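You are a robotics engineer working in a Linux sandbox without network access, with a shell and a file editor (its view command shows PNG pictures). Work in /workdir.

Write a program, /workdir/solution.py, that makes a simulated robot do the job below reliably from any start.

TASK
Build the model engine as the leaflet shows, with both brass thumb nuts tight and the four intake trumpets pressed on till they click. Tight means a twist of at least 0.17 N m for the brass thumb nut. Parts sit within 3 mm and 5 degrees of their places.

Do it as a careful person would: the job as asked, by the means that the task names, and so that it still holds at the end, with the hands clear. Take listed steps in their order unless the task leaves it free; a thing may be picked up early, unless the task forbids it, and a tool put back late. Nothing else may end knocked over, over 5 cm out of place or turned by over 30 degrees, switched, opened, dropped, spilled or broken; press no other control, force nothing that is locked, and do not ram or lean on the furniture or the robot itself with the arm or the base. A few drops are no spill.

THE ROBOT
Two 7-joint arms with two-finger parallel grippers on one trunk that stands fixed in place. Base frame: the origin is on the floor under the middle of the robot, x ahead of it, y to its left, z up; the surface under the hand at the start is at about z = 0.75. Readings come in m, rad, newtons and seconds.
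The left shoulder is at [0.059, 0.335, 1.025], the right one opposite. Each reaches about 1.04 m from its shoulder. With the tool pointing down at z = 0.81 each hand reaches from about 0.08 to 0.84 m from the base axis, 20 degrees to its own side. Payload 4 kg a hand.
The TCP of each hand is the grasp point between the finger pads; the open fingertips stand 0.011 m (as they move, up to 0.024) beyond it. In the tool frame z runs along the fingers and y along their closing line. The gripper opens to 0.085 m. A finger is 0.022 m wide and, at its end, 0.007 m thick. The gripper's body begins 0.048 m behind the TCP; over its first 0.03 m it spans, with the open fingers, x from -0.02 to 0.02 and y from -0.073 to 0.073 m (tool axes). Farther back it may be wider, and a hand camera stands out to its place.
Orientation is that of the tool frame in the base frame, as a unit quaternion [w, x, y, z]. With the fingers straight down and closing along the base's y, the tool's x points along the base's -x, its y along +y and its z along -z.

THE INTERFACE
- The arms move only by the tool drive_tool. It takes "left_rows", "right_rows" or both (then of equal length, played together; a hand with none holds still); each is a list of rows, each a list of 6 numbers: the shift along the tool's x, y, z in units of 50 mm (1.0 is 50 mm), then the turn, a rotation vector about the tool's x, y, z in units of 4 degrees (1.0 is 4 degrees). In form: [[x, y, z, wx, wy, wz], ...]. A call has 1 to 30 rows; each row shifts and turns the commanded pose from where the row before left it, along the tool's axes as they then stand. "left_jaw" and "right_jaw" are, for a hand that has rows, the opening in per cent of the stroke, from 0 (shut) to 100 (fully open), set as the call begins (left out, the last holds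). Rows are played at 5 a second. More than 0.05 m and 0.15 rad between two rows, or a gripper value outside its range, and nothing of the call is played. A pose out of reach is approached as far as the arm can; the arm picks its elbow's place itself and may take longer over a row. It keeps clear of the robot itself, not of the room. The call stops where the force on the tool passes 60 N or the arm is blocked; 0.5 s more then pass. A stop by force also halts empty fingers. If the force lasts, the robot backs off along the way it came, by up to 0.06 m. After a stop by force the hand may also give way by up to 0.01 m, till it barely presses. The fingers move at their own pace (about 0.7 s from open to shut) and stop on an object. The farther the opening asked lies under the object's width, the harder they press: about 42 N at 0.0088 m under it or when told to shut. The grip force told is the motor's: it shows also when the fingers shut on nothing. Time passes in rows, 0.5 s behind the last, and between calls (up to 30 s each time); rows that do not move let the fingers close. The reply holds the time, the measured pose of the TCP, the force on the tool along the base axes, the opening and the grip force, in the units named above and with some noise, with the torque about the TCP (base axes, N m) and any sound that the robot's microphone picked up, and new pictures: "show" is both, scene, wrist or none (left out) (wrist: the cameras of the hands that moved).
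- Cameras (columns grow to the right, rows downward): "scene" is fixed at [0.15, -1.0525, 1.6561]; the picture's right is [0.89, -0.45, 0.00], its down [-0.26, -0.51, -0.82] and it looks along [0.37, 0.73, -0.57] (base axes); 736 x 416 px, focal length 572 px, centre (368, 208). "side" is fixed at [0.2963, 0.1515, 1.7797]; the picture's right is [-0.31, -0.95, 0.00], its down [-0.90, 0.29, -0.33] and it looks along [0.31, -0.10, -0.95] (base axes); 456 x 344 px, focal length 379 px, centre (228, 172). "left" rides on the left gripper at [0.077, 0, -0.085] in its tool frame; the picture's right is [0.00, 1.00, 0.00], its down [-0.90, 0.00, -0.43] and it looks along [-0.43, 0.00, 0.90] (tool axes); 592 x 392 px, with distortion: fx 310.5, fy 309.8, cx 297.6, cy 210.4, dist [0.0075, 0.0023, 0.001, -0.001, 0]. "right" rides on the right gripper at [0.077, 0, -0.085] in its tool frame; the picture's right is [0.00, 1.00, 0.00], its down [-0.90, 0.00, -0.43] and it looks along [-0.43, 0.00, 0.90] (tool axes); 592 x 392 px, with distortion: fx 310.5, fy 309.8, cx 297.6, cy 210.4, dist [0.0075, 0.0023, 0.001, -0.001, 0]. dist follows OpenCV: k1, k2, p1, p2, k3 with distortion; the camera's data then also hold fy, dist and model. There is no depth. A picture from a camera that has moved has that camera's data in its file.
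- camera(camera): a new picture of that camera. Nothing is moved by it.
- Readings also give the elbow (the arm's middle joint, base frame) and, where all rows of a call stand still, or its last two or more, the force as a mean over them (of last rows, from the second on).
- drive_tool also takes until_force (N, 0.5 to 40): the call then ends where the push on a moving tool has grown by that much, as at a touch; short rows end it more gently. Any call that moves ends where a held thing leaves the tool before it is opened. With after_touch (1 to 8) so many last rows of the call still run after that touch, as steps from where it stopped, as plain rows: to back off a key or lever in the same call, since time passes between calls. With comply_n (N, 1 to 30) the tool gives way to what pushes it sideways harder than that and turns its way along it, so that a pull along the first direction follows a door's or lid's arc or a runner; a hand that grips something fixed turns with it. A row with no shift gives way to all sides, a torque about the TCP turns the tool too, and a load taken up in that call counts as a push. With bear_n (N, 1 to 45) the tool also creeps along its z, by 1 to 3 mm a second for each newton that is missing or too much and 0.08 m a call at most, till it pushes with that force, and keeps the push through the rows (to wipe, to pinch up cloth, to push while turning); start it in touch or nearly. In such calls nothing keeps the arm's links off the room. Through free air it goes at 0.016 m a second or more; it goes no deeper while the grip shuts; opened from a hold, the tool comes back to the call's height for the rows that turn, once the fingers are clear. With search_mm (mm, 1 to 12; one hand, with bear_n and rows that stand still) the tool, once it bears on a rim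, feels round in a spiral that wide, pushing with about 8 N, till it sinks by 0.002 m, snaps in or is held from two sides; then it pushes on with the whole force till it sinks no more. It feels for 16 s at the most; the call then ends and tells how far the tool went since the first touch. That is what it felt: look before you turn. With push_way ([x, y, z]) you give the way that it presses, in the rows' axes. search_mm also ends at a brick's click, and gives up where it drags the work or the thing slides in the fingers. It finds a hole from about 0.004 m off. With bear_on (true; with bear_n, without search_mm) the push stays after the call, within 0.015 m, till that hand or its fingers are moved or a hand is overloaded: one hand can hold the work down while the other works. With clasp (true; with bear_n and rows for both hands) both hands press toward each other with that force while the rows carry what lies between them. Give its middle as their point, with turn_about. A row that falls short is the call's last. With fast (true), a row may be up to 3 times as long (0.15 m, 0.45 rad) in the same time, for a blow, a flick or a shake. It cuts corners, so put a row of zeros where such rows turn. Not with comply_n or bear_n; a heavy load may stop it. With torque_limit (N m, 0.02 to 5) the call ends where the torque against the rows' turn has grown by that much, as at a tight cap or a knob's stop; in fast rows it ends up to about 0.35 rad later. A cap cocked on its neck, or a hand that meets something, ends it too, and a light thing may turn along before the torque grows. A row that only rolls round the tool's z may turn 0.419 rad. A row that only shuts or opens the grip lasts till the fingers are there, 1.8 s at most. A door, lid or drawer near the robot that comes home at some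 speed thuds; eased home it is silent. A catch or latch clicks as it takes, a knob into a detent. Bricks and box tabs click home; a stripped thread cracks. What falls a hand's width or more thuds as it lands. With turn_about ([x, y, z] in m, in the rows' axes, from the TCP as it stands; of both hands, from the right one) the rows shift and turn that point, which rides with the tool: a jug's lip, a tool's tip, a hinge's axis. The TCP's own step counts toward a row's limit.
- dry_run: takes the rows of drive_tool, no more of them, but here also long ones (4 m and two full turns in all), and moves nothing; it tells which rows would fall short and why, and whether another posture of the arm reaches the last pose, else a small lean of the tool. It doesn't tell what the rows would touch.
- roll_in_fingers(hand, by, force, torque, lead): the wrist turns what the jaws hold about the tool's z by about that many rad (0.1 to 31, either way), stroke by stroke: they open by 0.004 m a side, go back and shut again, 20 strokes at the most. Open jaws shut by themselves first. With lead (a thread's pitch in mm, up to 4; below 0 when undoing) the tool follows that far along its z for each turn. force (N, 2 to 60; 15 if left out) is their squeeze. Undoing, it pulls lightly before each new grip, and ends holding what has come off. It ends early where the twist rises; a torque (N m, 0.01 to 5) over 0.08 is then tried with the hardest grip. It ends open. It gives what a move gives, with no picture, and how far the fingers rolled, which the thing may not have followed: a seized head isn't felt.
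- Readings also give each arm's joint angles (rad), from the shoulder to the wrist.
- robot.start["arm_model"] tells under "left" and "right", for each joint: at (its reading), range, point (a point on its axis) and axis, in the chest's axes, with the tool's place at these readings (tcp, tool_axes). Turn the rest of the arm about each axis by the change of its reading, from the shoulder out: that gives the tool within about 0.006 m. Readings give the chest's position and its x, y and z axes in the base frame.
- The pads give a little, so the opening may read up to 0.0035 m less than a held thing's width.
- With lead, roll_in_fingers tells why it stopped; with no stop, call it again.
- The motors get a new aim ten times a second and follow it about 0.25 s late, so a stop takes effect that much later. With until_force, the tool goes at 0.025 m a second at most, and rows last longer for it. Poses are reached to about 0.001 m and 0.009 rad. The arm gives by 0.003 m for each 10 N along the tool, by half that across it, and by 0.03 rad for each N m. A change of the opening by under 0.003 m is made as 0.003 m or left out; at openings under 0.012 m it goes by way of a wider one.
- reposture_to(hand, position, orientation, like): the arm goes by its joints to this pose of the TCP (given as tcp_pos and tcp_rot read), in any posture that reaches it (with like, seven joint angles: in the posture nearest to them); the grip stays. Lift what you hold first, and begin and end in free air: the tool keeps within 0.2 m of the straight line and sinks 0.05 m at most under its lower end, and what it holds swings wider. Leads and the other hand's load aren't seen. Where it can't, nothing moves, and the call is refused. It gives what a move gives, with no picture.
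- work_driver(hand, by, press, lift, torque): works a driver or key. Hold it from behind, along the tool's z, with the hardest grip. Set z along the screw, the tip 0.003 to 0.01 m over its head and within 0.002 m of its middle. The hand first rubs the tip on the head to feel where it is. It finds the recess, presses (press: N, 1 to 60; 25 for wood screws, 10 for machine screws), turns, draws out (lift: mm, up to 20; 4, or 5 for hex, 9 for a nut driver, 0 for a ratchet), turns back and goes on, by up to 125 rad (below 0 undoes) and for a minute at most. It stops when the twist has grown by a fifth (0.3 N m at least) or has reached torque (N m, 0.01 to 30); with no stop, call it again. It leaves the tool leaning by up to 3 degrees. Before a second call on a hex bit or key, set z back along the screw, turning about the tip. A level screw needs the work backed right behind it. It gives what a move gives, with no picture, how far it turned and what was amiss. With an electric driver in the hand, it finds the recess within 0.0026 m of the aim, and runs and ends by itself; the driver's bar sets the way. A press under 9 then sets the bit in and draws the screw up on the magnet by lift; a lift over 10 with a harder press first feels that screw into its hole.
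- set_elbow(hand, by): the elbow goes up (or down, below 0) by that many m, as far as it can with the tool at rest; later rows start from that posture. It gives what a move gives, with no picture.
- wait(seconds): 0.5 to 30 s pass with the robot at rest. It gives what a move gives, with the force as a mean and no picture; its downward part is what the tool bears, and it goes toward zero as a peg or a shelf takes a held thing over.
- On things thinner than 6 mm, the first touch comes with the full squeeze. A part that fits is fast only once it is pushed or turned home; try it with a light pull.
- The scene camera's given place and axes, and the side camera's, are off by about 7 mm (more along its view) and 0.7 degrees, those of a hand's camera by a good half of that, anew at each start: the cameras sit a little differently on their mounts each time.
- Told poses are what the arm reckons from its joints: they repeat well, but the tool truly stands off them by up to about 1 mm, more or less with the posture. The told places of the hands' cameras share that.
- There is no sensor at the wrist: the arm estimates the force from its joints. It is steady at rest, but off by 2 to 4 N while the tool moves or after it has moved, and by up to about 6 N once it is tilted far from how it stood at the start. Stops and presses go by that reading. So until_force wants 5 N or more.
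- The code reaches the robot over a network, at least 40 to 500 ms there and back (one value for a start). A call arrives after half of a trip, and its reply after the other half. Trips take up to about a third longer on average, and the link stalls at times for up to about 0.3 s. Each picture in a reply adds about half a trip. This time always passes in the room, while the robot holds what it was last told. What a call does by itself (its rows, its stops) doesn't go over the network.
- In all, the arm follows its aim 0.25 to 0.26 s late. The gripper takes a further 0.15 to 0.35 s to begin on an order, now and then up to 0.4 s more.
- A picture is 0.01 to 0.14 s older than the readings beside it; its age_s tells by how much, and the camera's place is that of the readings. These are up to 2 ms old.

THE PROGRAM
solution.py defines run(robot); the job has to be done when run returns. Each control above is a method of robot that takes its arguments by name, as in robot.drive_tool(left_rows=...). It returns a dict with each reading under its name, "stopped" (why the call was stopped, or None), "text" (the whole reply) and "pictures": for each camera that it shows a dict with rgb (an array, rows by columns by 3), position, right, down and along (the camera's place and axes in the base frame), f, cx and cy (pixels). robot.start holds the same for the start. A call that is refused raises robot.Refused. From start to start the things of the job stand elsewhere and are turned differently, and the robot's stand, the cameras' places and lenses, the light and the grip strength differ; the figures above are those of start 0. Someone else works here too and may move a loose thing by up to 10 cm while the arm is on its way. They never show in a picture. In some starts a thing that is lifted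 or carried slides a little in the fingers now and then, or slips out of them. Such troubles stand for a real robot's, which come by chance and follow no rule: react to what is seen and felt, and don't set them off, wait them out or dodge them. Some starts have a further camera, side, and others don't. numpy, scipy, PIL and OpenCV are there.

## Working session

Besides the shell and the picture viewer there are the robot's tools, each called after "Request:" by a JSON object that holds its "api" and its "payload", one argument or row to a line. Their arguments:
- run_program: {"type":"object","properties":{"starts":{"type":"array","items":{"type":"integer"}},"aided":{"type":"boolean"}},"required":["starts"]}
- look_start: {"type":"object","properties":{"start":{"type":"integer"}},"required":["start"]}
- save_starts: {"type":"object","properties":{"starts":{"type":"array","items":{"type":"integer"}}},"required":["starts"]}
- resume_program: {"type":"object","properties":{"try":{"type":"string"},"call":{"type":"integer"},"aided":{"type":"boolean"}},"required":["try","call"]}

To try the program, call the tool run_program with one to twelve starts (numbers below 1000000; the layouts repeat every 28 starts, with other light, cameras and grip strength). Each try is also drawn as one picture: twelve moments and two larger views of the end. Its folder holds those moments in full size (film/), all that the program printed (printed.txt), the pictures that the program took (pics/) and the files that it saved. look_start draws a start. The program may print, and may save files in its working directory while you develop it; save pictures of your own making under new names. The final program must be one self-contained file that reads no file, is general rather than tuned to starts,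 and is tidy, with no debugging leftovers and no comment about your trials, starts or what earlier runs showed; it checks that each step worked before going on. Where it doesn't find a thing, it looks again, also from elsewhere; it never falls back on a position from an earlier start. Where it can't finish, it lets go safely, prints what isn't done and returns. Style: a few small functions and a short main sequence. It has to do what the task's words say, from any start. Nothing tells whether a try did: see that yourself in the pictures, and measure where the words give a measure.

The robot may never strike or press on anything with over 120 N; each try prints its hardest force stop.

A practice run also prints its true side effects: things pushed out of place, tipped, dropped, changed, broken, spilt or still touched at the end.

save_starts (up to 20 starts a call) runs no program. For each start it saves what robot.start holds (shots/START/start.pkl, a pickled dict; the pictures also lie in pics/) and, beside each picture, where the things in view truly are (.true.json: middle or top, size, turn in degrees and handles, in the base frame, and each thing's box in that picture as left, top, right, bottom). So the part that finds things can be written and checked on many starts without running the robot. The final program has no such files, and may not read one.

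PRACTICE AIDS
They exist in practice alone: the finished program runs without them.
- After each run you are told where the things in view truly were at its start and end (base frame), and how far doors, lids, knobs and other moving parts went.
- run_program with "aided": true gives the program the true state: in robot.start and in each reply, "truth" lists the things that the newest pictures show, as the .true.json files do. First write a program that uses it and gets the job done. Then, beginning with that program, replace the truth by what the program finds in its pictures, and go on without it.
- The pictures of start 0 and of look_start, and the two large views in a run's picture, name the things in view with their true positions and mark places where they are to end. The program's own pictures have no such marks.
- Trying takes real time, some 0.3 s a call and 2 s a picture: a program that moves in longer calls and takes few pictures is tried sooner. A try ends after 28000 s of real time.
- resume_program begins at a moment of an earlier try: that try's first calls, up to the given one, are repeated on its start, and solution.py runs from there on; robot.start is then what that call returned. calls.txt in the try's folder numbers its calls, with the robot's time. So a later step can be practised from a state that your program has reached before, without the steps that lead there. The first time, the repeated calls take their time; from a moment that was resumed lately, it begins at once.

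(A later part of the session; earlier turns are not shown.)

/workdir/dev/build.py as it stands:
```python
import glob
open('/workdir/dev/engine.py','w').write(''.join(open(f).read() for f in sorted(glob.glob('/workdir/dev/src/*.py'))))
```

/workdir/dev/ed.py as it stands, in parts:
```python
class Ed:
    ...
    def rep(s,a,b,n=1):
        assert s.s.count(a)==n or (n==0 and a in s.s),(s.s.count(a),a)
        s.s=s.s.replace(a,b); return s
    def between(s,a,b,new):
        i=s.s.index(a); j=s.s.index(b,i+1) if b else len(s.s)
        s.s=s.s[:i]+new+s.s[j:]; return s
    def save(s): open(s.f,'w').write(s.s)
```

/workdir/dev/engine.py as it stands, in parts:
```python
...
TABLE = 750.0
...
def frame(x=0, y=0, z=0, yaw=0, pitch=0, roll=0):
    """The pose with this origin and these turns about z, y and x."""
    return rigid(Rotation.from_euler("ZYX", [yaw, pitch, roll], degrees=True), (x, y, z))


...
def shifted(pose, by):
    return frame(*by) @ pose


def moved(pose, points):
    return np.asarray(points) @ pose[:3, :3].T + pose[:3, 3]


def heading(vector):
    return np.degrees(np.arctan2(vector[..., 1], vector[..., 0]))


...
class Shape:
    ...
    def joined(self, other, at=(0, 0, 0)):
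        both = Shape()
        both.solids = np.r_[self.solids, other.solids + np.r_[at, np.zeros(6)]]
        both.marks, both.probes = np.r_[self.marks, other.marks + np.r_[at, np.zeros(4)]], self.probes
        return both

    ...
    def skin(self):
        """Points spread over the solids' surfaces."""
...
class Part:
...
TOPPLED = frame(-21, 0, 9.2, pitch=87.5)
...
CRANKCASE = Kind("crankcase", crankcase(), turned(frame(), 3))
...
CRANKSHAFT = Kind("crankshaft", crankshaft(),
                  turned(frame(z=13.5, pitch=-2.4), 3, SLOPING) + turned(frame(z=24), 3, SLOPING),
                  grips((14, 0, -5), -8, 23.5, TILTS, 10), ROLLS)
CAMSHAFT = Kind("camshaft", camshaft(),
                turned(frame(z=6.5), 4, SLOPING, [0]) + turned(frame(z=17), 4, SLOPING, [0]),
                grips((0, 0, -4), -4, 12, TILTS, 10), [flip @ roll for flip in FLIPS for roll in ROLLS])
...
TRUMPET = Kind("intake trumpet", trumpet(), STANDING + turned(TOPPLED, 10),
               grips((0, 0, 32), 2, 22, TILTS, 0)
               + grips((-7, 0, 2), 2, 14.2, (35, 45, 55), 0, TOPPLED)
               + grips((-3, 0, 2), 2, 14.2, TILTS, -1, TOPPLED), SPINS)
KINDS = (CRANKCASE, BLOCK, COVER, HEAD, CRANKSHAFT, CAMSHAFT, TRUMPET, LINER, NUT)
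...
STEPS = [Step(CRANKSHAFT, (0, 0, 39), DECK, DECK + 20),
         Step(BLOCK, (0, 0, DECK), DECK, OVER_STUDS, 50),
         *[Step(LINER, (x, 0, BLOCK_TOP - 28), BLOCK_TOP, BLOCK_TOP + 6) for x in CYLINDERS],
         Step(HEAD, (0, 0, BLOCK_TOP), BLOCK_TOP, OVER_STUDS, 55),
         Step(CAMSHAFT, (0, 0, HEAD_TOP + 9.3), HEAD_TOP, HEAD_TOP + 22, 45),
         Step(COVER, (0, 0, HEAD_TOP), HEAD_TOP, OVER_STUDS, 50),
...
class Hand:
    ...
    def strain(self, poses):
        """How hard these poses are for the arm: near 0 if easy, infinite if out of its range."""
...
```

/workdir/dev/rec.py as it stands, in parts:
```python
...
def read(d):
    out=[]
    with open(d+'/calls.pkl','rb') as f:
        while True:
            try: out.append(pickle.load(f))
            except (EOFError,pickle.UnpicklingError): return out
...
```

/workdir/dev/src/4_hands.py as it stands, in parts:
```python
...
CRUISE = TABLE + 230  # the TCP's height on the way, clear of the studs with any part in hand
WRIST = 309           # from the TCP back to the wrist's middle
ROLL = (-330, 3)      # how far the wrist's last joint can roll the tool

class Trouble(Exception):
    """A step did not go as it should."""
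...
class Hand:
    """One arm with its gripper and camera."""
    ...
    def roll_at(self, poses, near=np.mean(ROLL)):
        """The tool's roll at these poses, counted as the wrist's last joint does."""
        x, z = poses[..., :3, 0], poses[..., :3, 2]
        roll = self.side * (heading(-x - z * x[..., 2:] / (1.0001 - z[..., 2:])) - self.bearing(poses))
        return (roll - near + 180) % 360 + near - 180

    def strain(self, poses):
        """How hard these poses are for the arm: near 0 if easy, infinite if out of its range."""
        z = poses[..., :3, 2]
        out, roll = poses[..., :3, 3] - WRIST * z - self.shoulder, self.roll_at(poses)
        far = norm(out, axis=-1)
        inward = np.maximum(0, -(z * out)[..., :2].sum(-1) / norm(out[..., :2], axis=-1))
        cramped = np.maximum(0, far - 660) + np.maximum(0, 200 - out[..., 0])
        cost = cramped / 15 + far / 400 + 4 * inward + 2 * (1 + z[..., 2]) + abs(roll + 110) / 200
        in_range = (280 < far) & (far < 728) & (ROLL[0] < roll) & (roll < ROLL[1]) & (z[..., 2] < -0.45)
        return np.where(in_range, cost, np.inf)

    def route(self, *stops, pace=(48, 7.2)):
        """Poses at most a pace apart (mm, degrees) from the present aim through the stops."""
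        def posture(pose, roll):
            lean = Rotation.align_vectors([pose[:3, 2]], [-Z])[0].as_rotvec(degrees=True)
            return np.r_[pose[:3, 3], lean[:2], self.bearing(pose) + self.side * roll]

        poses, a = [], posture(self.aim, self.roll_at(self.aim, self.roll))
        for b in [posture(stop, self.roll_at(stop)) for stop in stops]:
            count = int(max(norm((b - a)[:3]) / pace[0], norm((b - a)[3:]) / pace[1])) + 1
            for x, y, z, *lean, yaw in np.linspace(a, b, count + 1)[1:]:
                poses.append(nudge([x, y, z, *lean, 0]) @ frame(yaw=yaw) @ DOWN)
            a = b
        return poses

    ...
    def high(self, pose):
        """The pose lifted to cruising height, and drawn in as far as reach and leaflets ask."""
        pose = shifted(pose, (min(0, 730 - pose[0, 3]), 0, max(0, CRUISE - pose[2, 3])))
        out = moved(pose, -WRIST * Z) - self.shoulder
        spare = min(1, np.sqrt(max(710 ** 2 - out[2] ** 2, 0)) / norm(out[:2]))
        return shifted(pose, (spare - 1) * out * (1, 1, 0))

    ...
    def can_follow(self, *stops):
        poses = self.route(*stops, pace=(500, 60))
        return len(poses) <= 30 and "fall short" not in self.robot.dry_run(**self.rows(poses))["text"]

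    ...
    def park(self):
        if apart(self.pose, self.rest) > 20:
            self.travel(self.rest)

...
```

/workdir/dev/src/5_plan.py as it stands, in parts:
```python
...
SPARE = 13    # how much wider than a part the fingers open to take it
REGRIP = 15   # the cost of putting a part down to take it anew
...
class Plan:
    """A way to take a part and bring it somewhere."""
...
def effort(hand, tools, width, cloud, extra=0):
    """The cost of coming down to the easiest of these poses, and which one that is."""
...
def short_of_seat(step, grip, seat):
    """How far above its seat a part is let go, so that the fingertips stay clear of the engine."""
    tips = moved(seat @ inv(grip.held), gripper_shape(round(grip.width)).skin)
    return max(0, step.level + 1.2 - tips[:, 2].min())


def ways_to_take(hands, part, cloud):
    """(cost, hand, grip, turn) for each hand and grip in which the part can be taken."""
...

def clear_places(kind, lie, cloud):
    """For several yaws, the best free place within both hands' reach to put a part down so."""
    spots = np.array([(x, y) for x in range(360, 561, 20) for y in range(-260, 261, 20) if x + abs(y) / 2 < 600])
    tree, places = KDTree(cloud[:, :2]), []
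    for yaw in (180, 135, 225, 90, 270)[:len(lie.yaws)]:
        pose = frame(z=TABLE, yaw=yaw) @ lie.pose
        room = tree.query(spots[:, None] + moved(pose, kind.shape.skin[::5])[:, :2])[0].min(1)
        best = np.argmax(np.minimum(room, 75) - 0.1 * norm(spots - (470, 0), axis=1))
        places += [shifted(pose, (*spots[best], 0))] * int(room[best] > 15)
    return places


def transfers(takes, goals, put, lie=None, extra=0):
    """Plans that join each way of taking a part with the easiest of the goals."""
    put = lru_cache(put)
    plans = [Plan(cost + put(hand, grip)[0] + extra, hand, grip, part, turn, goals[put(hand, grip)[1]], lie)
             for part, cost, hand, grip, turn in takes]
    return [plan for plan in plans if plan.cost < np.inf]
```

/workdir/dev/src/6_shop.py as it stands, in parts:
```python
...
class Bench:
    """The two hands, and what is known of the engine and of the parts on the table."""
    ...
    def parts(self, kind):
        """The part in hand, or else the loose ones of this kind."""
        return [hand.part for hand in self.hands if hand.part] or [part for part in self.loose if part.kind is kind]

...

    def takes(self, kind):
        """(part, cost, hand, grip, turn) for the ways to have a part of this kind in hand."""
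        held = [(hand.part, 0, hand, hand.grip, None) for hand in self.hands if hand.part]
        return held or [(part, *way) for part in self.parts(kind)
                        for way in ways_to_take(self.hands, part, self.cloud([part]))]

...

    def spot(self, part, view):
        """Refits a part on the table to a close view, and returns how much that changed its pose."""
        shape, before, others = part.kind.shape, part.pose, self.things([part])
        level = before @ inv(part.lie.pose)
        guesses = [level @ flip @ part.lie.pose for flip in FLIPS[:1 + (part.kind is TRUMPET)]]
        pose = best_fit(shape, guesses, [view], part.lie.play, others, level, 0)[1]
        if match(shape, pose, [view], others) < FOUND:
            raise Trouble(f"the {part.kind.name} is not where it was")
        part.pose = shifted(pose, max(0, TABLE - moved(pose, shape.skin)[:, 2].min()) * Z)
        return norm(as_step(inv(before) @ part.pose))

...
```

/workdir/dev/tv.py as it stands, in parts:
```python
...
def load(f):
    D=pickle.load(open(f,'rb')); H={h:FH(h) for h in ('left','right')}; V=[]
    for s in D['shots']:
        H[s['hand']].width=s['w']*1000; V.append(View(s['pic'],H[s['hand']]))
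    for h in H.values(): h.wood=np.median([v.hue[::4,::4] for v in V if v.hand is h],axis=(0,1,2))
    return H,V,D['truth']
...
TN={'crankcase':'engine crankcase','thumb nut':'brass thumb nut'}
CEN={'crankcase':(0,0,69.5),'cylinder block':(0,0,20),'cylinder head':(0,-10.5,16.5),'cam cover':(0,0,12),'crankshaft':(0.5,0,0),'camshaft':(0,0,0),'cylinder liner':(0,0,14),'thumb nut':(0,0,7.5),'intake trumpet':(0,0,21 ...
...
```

```bash
cd /workdir/dev
cat t_plan2.py; cat xp.py | head -40; python - <<'EOF'
import sys; sys.path.insert(0,'/workdir/dev')
from rec import *
import numpy as np,glob
from scipy.spatial.transform import Rotation as R
np.set_printoptions(precision=0,suppress=True,linewidth=200)
rows=[]
for d in ('015_start1','015_start2','015_start4','010_start0'):
  for n,k,kw,r in read('/workdir/runs/'+d):
    if k!='drive_tool' or (d=='015_start2' and n>264): continue
    for s,side in (('left',-1),('right',1)):
        if s+'_rows' not in kw: continue
        M=R.from_quat(np.roll(r[s+'_tcp_rot'],-1)).as_matrix(); p=1000*np.array(r[s+'_tcp_pos']); z=M[:,2]
        out=p-309*z-(59,-335*side,1025); far=np.linalg.norm(out); lev=out*(1,1,0)/np.linalg.norm(out[:2])
        pitch=np.arcsin(out[2]/far)-np.arccos((314**2+far**2-421**2)/(2*314*far))
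        under=lev*np.sin(pitch)-np.array([0,0,1])*np.cos(pitch); lat=np.cross([0,0,1],lev)*side
        J=np.degrees(r[s+'_joint angles']); e=1000*np.array(r[s+'_elbow'])-(59,-335*side,1025)
        rows.append((100*z@under,100*z@lat,J[4],J[5],e@lat,side,p[2]))
A=np.array(rows); A=A[np.argsort(A[:,0])]; print(np.percentile(A[:,4],[0,5,25,50,75,95,100]))
_,i=np.unique((A[:,:2]/4).round(),axis=0,return_index=True); print(A[i][:45])
EOF
```

```text
from tv import *
class FR:
    def __init__(s): s.start=pickle.load(open('/workdir/shots/0/start.pkl','rb')); s.start['pictures']={}
poses=pickle.load(open('poses.pkl','rb')); K={k.name:k for k in KINDS}
SEATS=[(CRANKSHAFT,frame(z=48)),(BLOCK,frame(z=43)),(LINER,frame(42,0,63)),(HEAD,frame(z=83)),(CAMSHAFT,frame(z=113)),(COVER,frame(z=103)),(NUT,frame(68,-10,127)),(TRUMPET,frame(42,-29,103))]
for f in [files()[int(i)] for i in sys.argv[1:]]:
    H,V,T=calibrated(f); shop=Workshop(FR()); P=[Part(K[n],p) for n,p in poses[f]]; shop.engine=P[0]; shop.loose=P[1:]
    shop.clutter=PlanView(V,BENCH,shop.things()).clutter()
    for kind,seat in SEATS:
        t=time.time(); pl=shop.choose(kind,seat); o=[]
        for part in [p for p in shop.loose if p.kind is kind]:
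            q=[p for p in pl if p.part is part]
            o.append('%s%.0f(%d)'%(q[0].hand.name[0],q[0].cost,np.degrees(np.arccos(-q[0].pick[2,2]))+.5) if q else 'NONE@%d,%d'%tuple(part.pose[:2,3]))
        print(kind.name.replace(' ','_'),','.join(o) if kind.count==1 else '['+' '.join(o)+']' ,*(['%.0fs'%(time.time()-t)] if sys.argv[1]=='0' and f==files()[0] else []))
        shop.loose=[p for p in shop.loose if p.kind is not kind]; shop.built=shop.built.joined(kind.shape,seat[:3,3])
"""experiment helpers"""
import sys,time; sys.path.insert(0,'/workdir/dev')
from engine import *
from rec import *
np.set_printoptions(precision=2,suppress=True,linewidth=200)
def begin(robot,frm=None):
    if frm:
        shop=Workshop(Rec(robot,frm[1])); restore(shop,pickle.load(open('/workdir/runs/%s/state_%d.pkl'%frm,'rb')))
    else: shop=Workshop(Rec(robot)); shop.survey(); checkpoint(shop,'survey')
    return shop
def get(shop,kind,seat,lift=0):
    for plan in shop.choose(kind,shifted(seat,lift*Z))[:10]:
        h=plan.hand
        if h.can_follow(h.high(h.pose),h.high(plan.pick),plan.pick,h.high(plan.pick),h.high(plan.place),plan.place): break
        print('cannot follow')
    p0=plan.part.pose; shop.take(plan); seat=shifted(inv(shop.engine.pose)@plan.goal,-lift*Z)
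    print(kind.name,h.name,'cost %.1f'%plan.cost,'refit',as_step(inv(p0)@plan.part.pose),'width',h.width,'held',as_step(h.held@inv(plan.grip.held)),'call',shop.robot.n)
    return h,seat
def line_up(shop,h,seat,above,n=2,off=np.zeros(6),aside=0):
    goal=lambda: shop.engine.pose@nudge(off)@shifted(seat,above*Z)@inv(h.held)
    spot=lambda: goal()@frame(y=aside)
    if apart(h.pose,goal())>60: h.travel(spot())
    else: h.go(spot())
    for k in range(n):
        v=h.look(); e0,h0=shop.engine.pose,h.held; s1=shop.check_held(h,v); s2=shop.check_engine(h,v)
        print('  look',shop.robot.n,'held %.2f'%s1,as_step(h.held@inv(h0)),'eng %.2f'%s2,as_step(inv(e0)@shop.engine.pose))
        h.settle(goal(),0.25)
    print('  miss',as_step(inv(goal()@h.held)@h.pose@h.held))
def height(shop,h): return (inv(shop.engine.pose)@h.pose@h.held)[:3,3]
def down(shop,h,by,f=8,pace=4,**k):
    st=h.drive(h.line(-by*Z,pace),until_force=f,**k); print('  down',by,'->',height(shop,h),h.force,st,h.reply.get('sound',''))
    return st
def let_go(shop,h,seat,extra=8,up=60):
    kind=h.part.kind; h.jaws(h.width+extra+2); print('  open',h.reply['text'][-100:] if 'sound' in h.reply['text'] else ''); h.part=None; h.drive(h.line(up*Z,15)); v=h.look(); shop.check_engine(h,v)
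    p,s=fit(kind.shape,shop.engine.pose@seat,[v],(3,3,6,.01,2,2),[(shop.built,shop.engine.pose)],(10,6,3,2,2),shop.engine.pose)
    print('  seated %.2f'%s,as_step(inv(shop.engine.pose@seat)@p),'call',shop.robot.n)
    shop.built=shop.built.joined(kind.shape,seat[:3,3]); shop.wanted[kind]-=1; checkpoint(shop,kind.name)
[-279.  -98.  -75.  -58.  -26.    1.  139.]
[[ -60.   48.  -21.  -34. -279.    1.  773.]
 [ -55.   48.  -25.  -33. -275.    1.  809.]
 [ -52.   48.  -27.  -32. -274.    1.  828.]
 [ -29.  -16.   39.  -22.  139.    1.  833.]
 [  -5.   79.  -61.   -1. -256.   -1.  778.]
 [  -1.   80.  -63.    4. -242.   -1.  803.]
 [   2.   80.  -63.    8. -229.   -1.  814.]
 [  17.  -13.    2.   10.   31.    1.  794.]
 [  26.  -13.    2.   15.   28.    1.  827.]
 [  31.  -12.    3.   18.   27.    1.  848.]
 [  35.  -34.   51.   32.  -28.   -1.  792.]
 [  40.   -1.   16.   24.  -37.    1.  777.]
 [  45.  -33.   45.   37.  -38.   -1.  827.]
 [  43.  -29.   46.   36.  -41.   -1.  792.]
 [  44.  -25.   32.   31.  -11.    1.  790.]
 [  43.  -20.   21.   28.    5.    1.  980.]
 [  43.   33.  -13.   28.  -70.   -1.  793.]
 [  49.  -34.   44.   40.  -40.   -1.  847.]
 [  46.  -25.   32.   32.  -11.    1.  821.]
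 [  49.   -0.   37.   36. -107.    1.  778.]
 [  51.  -29.   43.   40.  -48.   -1.  828.]
 [  51.   -1.   13.   31.  -40.    1.  813.]
 [  54.   20.  -19.   35.   -6.    1.  849.]
 [  51.   33.  -14.   33.  -64.   -1.  827.]
 [  55.  -29.   42.   43.  -49.   -1.  848.]
 [  55.  -18.   44.   44.  -96.   -1.  793.]
 [  57.  -13.    3.   35.   22.    1.  941.]
 [  54.    0.   29.   36.  -88.   -1.  785.]
 [  54.   20.  -26.   37.   11.    1.  849.]
 [  55.   33.  -11.   36.  -67.   -1.  847.]
 [  62.  -33.   42.   50.  -60.   -1.  861.]
 [  61.  -14.   27.   41.  -38.   -1.  840.]
 [  60.  -14.   27.   40.  -39.   -1.  822.]
 [  61.   -0.    0.   37.   -4.   -1.  820.]
 [  61.   25.    1.   38.  -75.   -1.  861.]
 [  60.   32.   -6.   39.  -74.   -1.  861.]
 [  62.  -33.   42.   50.  -59.   -1.  862.]
 [  62.  -18.   41.   48.  -98.   -1.  829.]
 [  63.  -14.   26.   41.  -39.   -1.  841.]
 [  62.    0.   26.   42.  -89.   -1.  820.]
 [  64.   25.    1.   41.  -73.   -1.  880.]
 [  62.   26.    0.   40.  -75.   -1.  880.]
 [  64.   32.   -6.   42.  -72.   -1.  882.]
 [  68.  -33.   40.   54.  -61.   -1.  882.]
 [  66.  -18.   18.   43.  -11.   -1.  794.]]
```

```bash
cd /workdir/dev; python - <<'EOF'
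from ed import Ed
e=Ed('4_hands.py')
e.rep('''WRIST = 309           # from the TCP back to the wrist's middle
''','''UPPER_ARM, FOREARM, WRIST = 421, 314, 309  # the last from the wrist's middle to the TCP
''')
e.between('    def strain(self, poses):','    def route(','''    def strain(self, poses):
        """How hard these poses are for the arm: near 0 if easy, infinite if out of its range.
        The wrist has to stay bent downward, since it may turn over where it is straight."""
        z, roll = poses[..., :3, 2], self.roll_at(poses)
        out = poses[..., :3, 3] - WRIST * z - self.shoulder
        far, level = norm(out, axis=-1), norm(out[..., :2], axis=-1)
        fold = np.arccos(np.clip((FOREARM ** 2 + far ** 2 - UPPER_ARM ** 2) / (2 * FOREARM * far), -1, 1))
        slope, ahead = np.arctan2(out[..., 2], level) - fold, (z * out)[..., :2].sum(-1) / level
        bend = np.degrees(np.arcsin(np.clip(ahead * np.sin(slope) - z[..., 2] * np.cos(slope), -1, 1)))
        bend = np.where(ahead * np.cos(slope) + z[..., 2] * np.sin(slope) > 0, bend, 180 - bend)
        cramped = np.maximum(0, far - 670) + np.maximum(0, 250 - out[..., 0]) + 4 * np.maximum(0, abs(bend - 60) - 32)
        cost = cramped / 15 + far / 600 + 6 * (1 + z[..., 2]) + abs(roll + 110) / 200
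        in_range = (280 < far) & (far < 728) & (8 < bend) & (bend < 108) & (ROLL[0] < roll) & (roll < ROLL[1])
        return np.where(in_range & (z[..., 2] < -0.55), cost, np.inf)

''')
e.save()
e=Ed('5_plan.py')
e.between('def clear_places(',None,'''def clear_places(kind, lie, cloud):
    """Free places, left, right and in the middle and at several yaws, to put a part down so."""
    tree, around = KDTree(cloud[:, :2]), np.array(list(product(range(-80, 81, 20), repeat=2)))
    for middle, yaw in product(((460, 0), (460, 200), (460, -200)), (0, 60, -60, 120, -120, 180)[:len(lie.yaws)]):
        pose = frame(*middle, TABLE, yaw) @ lie.pose
        room = tree.query(around[:, None] + moved(pose, kind.shape.skin[::5])[:, :2])[0].min(1)
        best = np.argmax(np.minimum(room, 75) - 0.1 * norm(around, axis=1))
        if room[best] > 15:
            yield shifted(pose, (*around[best], 0))


@dataclass(eq=False)
class Target:
    """Where a part may be brought: the seat, or a place on the table from which to take it anew."""
    goals: np.ndarray  # the part's poses there
    put: callable      # for a hand and a grip, the cost from there on and the best of the goals
    lie: Lie = None


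def transfers(takes, targets):
    """Plans that join each way of taking a part with each target, cheapest first."""
    plans = []
    for (part, cost, hand, grip, turn), target in product(takes, targets):
        more, index = target.put(hand, grip)
        if more < np.inf:
            plans.append(Plan(cost + more, hand, grip, part, turn, target.goals[index], target.lie))
    return sorted(plans, key=lambda plan: plan.cost)
''')
e.save()
e=Ed('6_shop.py')
e.between('    def takes(self, kind):','    def spot(','''    def takes(self, parts):
        """(part, cost, hand, grip, turn) for the ways to have one of these parts in hand."""
        held = [(hand.part, 0, hand, hand.grip, None) for hand in self.hands if hand.part in parts]
        return held or [(part, *way) for part in parts for way in ways_to_take(self.hands, part, self.cloud([part]))]

    def seating(self, step):
        """The step's seat as a target."""
        seats, cloud = frame(*step.seat) @ step.kind.twins, self.cloud(self.parts(step.kind))

        @lru_cache(None)
        def put(hand, grip):
            tools = self.engine.pose @ shifted(seats, short_of_seat(step, grip, seats[0]) * Z) @ inv(grip.held)
            return effort(hand, tools, grip.width + 6, cloud) if grip.final else (np.inf, 0)

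        return Target(self.engine.pose @ seats, put)

    def stagings(self, kind, lie, onward):
        """The best few targets at which to put a part down so, for its way to one of the onward targets."""
        cloud, rated = self.cloud(), []
        for place in clear_places(kind, lie, cloud):
            rated += transfers(self.takes([Part(kind, lie, place)]), onward)[:1]

        def target(plan):
            goals = plan.part.pose @ kind.twins
            return Target(goals, lru_cache(None)(lambda hand, grip: effort(
                hand, goals @ inv(grip.held), grip.width + SPARE, cloud, plan.cost + REGRIP)), lie)

        return [target(plan) for plan in sorted(rated, key=lambda plan: plan.cost)[:8]]

    def choose(self, step):
        """The cheapest plan for the step that the arm can follow; the other hand is parked for it."""
        takes, targets = self.takes(self.parts(step.kind)), [self.seating(step)]
        for count, lie in enumerate(step.kind.lies[:2 if step.kind is TRUMPET else 1], 1):
            if not any(plan.cost < (REGRIP + 8) * count + 5 for plan in transfers(takes, targets)):
                targets += self.stagings(step.kind, lie, targets)
        for plan in transfers(takes, targets)[:25]:
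            hand = plan.hand
            self.hands[hand is self.hands[0]].park()
            fetch = [] if hand.part else [hand.high(plan.pick), plan.pick, hand.high(plan.pick)]
            if hand.can_follow(hand.high(hand.pose), *fetch, hand.high(plan.place), plan.place):
                return plan
        raise Trouble(f"no {step.kind.name} is in sight and within reach")

''')
e.save()
EOF
cat > t_plan3.py <<'EOF'
from tv import *
import json
class FR:
    def __init__(s): s.start=pickle.load(open('/workdir/shots/0/start.pkl','rb')); s.start['pictures']={}
    def dry_run(s,**k): return {'text':'ok'}
Hand.park=lambda h:None
def layout(n):
    T={}
    for f in glob.glob('/workdir/shots/%d/pics/*.true.json'%n):
        J=json.load(open(f))
        for t in (J if isinstance(J,list) else J.get('things',J.get('truth'))): T[t['name'],tuple(t['centre'])]=t
    P=[]
    for t in T.values():
        K=[k for k in KINDS if TN.get(k.name,k.name)==t['name']]
        if not K: continue
        K=K[0]; c=1000*np.array(t['centre'])
        if K is TRUMPET and t.get('tilt',0)>45: P.append(Part(K,K.lies[1],frame(*c[:2],TABLE,t['yaw']-90)@TOPPLED))
        else:
            p=frame(*c,t['yaw'])@frame(*-np.array(CEN[K.name]))
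            if K not in (CRANKSHAFT,CAMSHAFT): p[2,3]=TABLE
            P.append(Part(K,K.lies[0],p))
    return P
tilt=lambda T:np.degrees(np.arccos(min(1,-T[2,2])))
if __name__=='__main__':
  for n in [int(a) for a in sys.argv[1:]]:
    b=Bench(FR()); P=layout(n); b.engine=[p for p in P if p.kind is CRANKCASE][0]; b.loose=[p for p in P if p.kind is not CRANKCASE]; o=[]; t=time.time()
    for s in STEPS:
        if not b.parts(s.kind): o.append('-'); b.built=b.built.joined(s.kind.shape,s.seat); continue
        w=s.kind.name.split()[-1][:3]+':'
        try:
            for k in range(5):
                p=b.choose(s); w+='%s%.0f'%(p.hand.name[0],p.cost)+('(%.0f,%.0f)'%(tilt(p.pick),tilt(p.place)) if p.cost>10 else '')
                if not p.lie: break
                w+='>'; p.part.pose,p.part.lie=p.goal,p.lie
            b.loose.remove(p.part)
        except Trouble as e: w+='NONE'+str([tuple(q.pose[:2,3].round().astype(int).tolist()) for q in b.parts(s.kind)])
        o.append(w); b.built=b.built.joined(s.kind.shape,s.seat)
    print(n,' '.join(o),'%.0fs'%(time.time()-t),flush=True)
EOF
python t_plan3.py 0 2
```

```text
0 cra:r7 blo:r3 lin:r6 lin:r6 lin:l8 lin:l8 hea:r4 cam:r6 cov:l7 nut:r5 nut:r7 tru:l27(35,52)>r4 tru:r42(0,0)>r25(45,42)>r3 tru:r43(0,0)>r25(45,42)>r3 tru:r45(20,20)>r26(45,42)>r4 9s
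2 cra:l11(20,0) blo:l3 lin:l6 lin:l6 lin:l6 lin:l7 hea:r5 cam:l5 cov:l6 nut:r5 nut:l5 tru:l25(35,52)>l3 tru:r43(0,0)>r25(35,52)>r3 tru:r43(10,10)>l25(45,42)>l3 tru:r44(0,0)>r26(35,52)>r4 22s
```

```bash
cd /workdir/dev; python build.py; export OMP_NUM_THREADS=1; (python t_plan3.py $(seq 1 2 27) > /tmp/p1.txt &  sleep 2; python t_plan3.py $(seq 4 2 26) > /tmp/p2.txt; wait); sort -n /tmp/p1.txt /tmp/p2.txt
```

```text
1 cra:l7 blo:l3 lin:l6 lin:l6 lin:l7 lin:l7 hea:l5 cam:r8 cov:l5 nut:l9 nut:r11(0,0) tru:l26(35,52)>l3 tru:r26(45,43)>l3 tru:r43(10,10)>r25(45,42)>l3 tru:r48(30,30)>r26(45,42)>l4 10s
3 cra:r8 blo:l3 lin:l6 lin:l6 lin:l6 lin:r6 hea:r5 cam:l43(10,10) cov:l9 nut:l6 nut:r6 tru:r7 tru:l25(45,43)>l3 tru:r28(35,52)>l3 tru:r43(0,0)>r25(45,43)>r4 9s
4 cra:r8 blo:l3 lin:l6 lin:l6 lin:l7 lin:l7 hea:r5 cam:r6 cov:l5 nut:r24(0,0) nut:r24(20,20)>r5 tru:r25(45,43)>l3 tru:r25(45,43)>r3 tru:l32(55,33)>l3 tru:r43(0,0)>r26(45,42)>r4 9s
5 cra:r7 blo:r4 lin:r6 lin:r6 lin:r6 lin:l8 hea:r6 cam:r6 cov:l7 nut:r5 nut:r7 tru:r31(35,52)>r3 tru:r32(35,52)>r3 tru:l36(35,53)>r3 tru:r43(0,0)>r26(45,42)>r4 7s
6 cra:l8 blo:l3 lin:l6 lin:l6 lin:l7 lin:l7 hea:r4 cam:r4 cov:l5 nut:l6 nut:r6 tru:l25(35,52)>l3 tru:l28(45,42)>l3 tru:r43(0,0)>r25(45,42)>r3 tru:r45(20,20)>r25(45,42)>r4 12s
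7 cra:l7 blo:l3 lin:l6 lin:l6 lin:l7 lin:l7 hea:r7 cam:l5 cov:l6 nut:l6 nut:r10(0,0) tru:l27(35,52)>l3 tru:l42(0,0)>l25(45,42)>l3 tru:l43(0,0)>l25(45,43)>l3 tru:r44(10,10)>r26(45,42)>l4 14s
8 cra:l7 blo:l2 lin:l6 lin:l6 lin:l6 lin:l6 hea:r5 cam:r5 cov:l5 nut:l5 nut:r6 tru:l27(45,43)>l3 tru:r42(0,0)>l25(45,42)>l3 tru:l42(0,0)>l25(45,42)>l3 tru:r44(10,10)>r25(45,43)>r4 10s
9 cra:l8 blo:l2 lin:l6 lin:l6 lin:l6 lin:l6 hea:r6 cam:l40(10,10) cov:l5 nut:r23(0,0)>l5 nut:r8 tru:r29(35,52)>l3 tru:l29(35,52)>l3 tru:l31(35,52)>l3 tru:r44(20,20)>r25(45,43)>r4 9s
10 cra:l8 blo:l3 lin:l6 lin:l6 lin:l6 lin:r7 hea:r5 cam:r6 cov:l6 nut:l6 nut:r6 tru:r27(45,43)>l3 tru:r43(0,0)>r25(45,42)>l3 tru:r43(0,0)>r25(45,42)>l3 tru:r43(0,0)>r25(45,43)>r4 10s
11 cra:l7 blo:l3 lin:l6 lin:l6 lin:l6 lin:l7 hea:r7 cam:l44(0,0) cov:l5 nut:l6 nut:l6 tru:l25(35,52)>l3 tru:l26(35,52)>l3 tru:r30(35,52)>l3 tru:NONE[(819, -132)] 11s
12 cra:r8 blo:l3 lin:l6 lin:l6 lin:l7 lin:l7 hea:r4 cam:r5 cov:l6 nut:r23(0,0) nut:r10(0,0) tru:r25(35,52)>l3 tru:l26(45,42)>l3 tru:l27(35,52)>l3 tru:l32(55,33)>l4 8s
13 cra:r9 blo:r3 lin:r6 lin:r6 lin:r6 lin:r7 hea:r6 cam:r44(0,0) cov:l15(22,20) nut:r5 nut:r6 tru:r25(45,43)>r3 tru:r25(45,43)>r3 tru:r27(35,52)>r3 tru:r43(0,0)>r26(45,42)>r4 8s
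14 cra:l8 blo:l2 lin:l6 lin:l6 lin:r6 lin:l7 hea:r5 cam:l4 cov:l5 nut:l7 nut:r24(20,20)>r5 tru:r25(45,43)>l3 tru:l25(35,52)>l3 tru:l29(35,52)>l3 tru:r45(20,20)>r25(45,43)>r4 10s
15 cra:r8 blo:l3 lin:l6 lin:r6 lin:l6 lin:l8 hea:r5 cam:l5 cov:l6 nut:r7 nut:r9 tru:r25(35,52)>r3 tru:r25(45,42)>r3 tru:r26(35,52)>r3 tru:r29(35,52)>r4 12s
16 cra:l8 blo:l2 lin:l6 lin:l6 lin:l6 lin:l7 hea:l5 cam:r6 cov:l6 nut:r23(0,0)>l5 nut:r6 tru:r25(35,52)>l3 tru:r25(45,42)>l3 tru:l42(0,0)>l25(45,43)>l3 tru:r43(0,0)>r25(45,43)>r4 9s
17 cra:l10 blo:l3 lin:l6 lin:l7 lin:r7 lin:l7 hea:l6 cam:l30(30,30)>l5 cov:l8 nut:r23(0,0)>l6 nut:r26(20,20)>r8 tru:l42(0,0)>l25(45,43)>l3 tru:r43(0,0)>l25(45,43)>l3 tru:r44(10,10)>l26(45,42)>l4 tru:r48(20,20)>r28(45,42)>r6 11s
18 cra:l8 blo:l3 lin:l6 lin:l6 lin:r6 lin:l7 hea:l5 cam:l24(20,20)>l4 cov:l6 nut:l6 nut:r6 tru:l26(45,42)>l3 tru:l27(45,43)>l3 tru:r42(0,0)>r25(45,42)>r3 tru:r44(10,10)>r26(45,42)>r4 11s
19 cra:l12(20,0) blo:l3 lin:l6 lin:l6 lin:r6 lin:l7 hea:r5 cam:l5 cov:l6 nut:r23(0,0) nut:r7 tru:r25(45,43)>r3 tru:r43(0,0)>r25(45,42)>r4 tru:r43(20,20)>r25(45,42)>r3 tru:r44(10,10)>r25(45,43)>r4 12s
20 cra:r8 blo:r3 lin:r6 lin:l7 lin:r7 lin:l8 hea:r5 cam:l25(30,30)>r5 cov:l7 nut:r5 nut:r6 tru:r29(35,52)>r3 tru:r43(0,0)>r25(45,42)>r3 tru:r43(0,0)>r25(45,42)>r3 tru:r44(10,10)>r26(45,42)>r4 19s
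21 cra:r8 blo:l5 lin:r6 lin:r6 lin:r7 lin:r7 hea:r5 cam:r4 cov:l8 nut:r7 nut:r6 tru:r25(35,52)>r3 tru:r25(35,52)>r3 tru:r42(0,0)>r25(45,42)>r3 tru:r44(10,10)>r26(45,42)>r4 8s
22 cra:r8 blo:r3 lin:l6 lin:l7 lin:l7 lin:l7 hea:r4 cam:l6 cov:r5 nut:r6 nut:r6 tru:r27(35,52)>r3 tru:r28(35,52)>r3 tru:r30(35,52)>r3 tru:r47(30,30)>r26(45,42)>r4 6s
23 cra:l9 blo:l3 lin:l6 lin:l6 lin:l7 lin:l9 hea:r5 cam:l5 cov:l6 nut:l6 nut:r6 tru:r25(35,52)>l3 tru:l27(45,43)>l3 tru:r44(10,10)>r25(45,42)>l3 tru:NONE[(890, -216)] 11s
24 cra:l8 blo:l3 lin:l6 lin:l6 lin:l6 lin:l6 hea:r5 cam:r5 cov:l6 nut:r23(10,10)>l5 nut:r24(20,20)>r5 tru:r42(35,52)>r5 tru:l42(0,0)>l24(45,43)>l3 tru:l43(0,0)>l25(45,42)>r3 tru:r44(0,0)>r26(45,42)>r4 14s
25 cra:r11(10,0) blo:r3 lin:r6 lin:l6 lin:l7 lin:l9 hea:r5 cam:r5 cov:l6 nut:r9 nut:r25(20,20)>l6 tru:r24(45,42)>r3 tru:r24(35,52)>r3 tru:r25(45,42)>r3 tru:r44(0,0)>r27(45,42)>r5 8s
26 cra:r11(10,0) blo:l3 lin:r6 lin:r6 lin:l6 lin:l7 hea:r5 cam:r5 cov:l6 nut:r6 nut:r25(30,30)>r5 tru:l29(45,42)>r3 tru:r43(0,0)>r25(35,52)>r3 tru:r43(0,0)>l25(45,43)>l3 tru:r45(0,0)>l26(45,43)>l4 14s
27 cra:l8 blo:l2 lin:l6 lin:l6 lin:l6 lin:l6 hea:r5 cam:r5 cov:l8 nut:r10 nut:r24(0,0) tru:l42(0,0)>l24(45,43)>l3 tru:r43(10,10)>r25(45,42)>r4 tru:r46(0,0)>r25(45,43)>r3 tru:r49(30,30)>r25(45,43)>r4 13s
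```

```bash
cd /workdir/dev; cat > t_plan4.py <<'EOF'
from t_plan3 import *
for n,K in [(3,CAMSHAFT),(9,CAMSHAFT),(11,CAMSHAFT),(13,CAMSHAFT),(17,CAMSHAFT),(4,NUT),(12,NUT),(19,NUT),(27,NUT),(26,NUT),(11,TRUMPET),(23,TRUMPET)]:
    b=Bench(FR()); P=layout(n); b.engine=[p for p in P if p.kind is CRANKCASE][0]; b.loose=[p for p in P if p.kind is not CRANKCASE]
    for s in STEPS:
        if s.kind is K: break
        b.built=b.built.joined(s.kind.shape,s.seat); b.loose=[p for p in b.loose if p.kind is not s.kind]
    for p in b.parts(K):
        T=sorted(b.takes([p]),key=lambda t:t[1]); loc=inv(b.engine.pose)@p.pose
        w='%d %s at %s hd %.0f in engine %s engine %s:'%(n,K.name,p.pose[:3,3].round(),heading(p.pose[:3,2 if K is TRUMPET else 0]),loc[:2,3].round(),b.engine.pose[:2,3].round())
        for t in T[:2]:
            tool=p.pose@t[4]@inv(t[3].held); w+=' %s %.0f (strain %.0f tilt %.0f)'%(t[2].name[0],t[1],t[2].strain(tool),tilt(tool))
        if not T or T[0][1]>8: print(w)
poses=pickle.load(open('poses.pkl','rb'))
for f in poses:
    if 'start23' in f: print([(p[:3,3].round(),heading(p[:3,2]).round()) for n,p in poses[f] if 'trump' in n])
EOF
python t_plan4.py
```

```text
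3 camshaft at [508.  76. 757.] hd 69 in engine [ -6. -87.] engine [595.  70.]: l 33 (strain 1 tilt 20) l 33 (strain 1 tilt 20)
9 camshaft at [670. 123. 757.] hd -84 in engine [-53.  75.] engine [595.  70.]: r 35 (strain 3 tilt 30) r 35 (strain 3 tilt 30)
11 camshaft at [666. 155. 757.] hd -89 in engine [-35.  71.] engine [595. 120.]: l 41 (strain 1 tilt 0) l 41 (strain 1 tilt 0)
13 camshaft at [ 669. -105.  757.] hd -90 in engine [ 19. -72.] engine [ 597. -123.]: r 41 (strain 1 tilt 0) r 41 (strain 1 tilt 0)
11 intake trumpet at [ 819. -132.  759.] hd -63 in engine [252. 224.] engine [595. 120.]:
23 intake trumpet at [ 890. -216.  759.] hd 105 in engine [-467.  298.] engine [482. 158.]:
[(array([ 722., -152.,  759.]), np.float64(-5.0)), (array([591., -73., 759.]), np.float64(60.0)), (array([ 660., -187.,  759.]), np.float64(130.0)), (array([ 891., -216.,  759.]), np.float64(105.0))]
```

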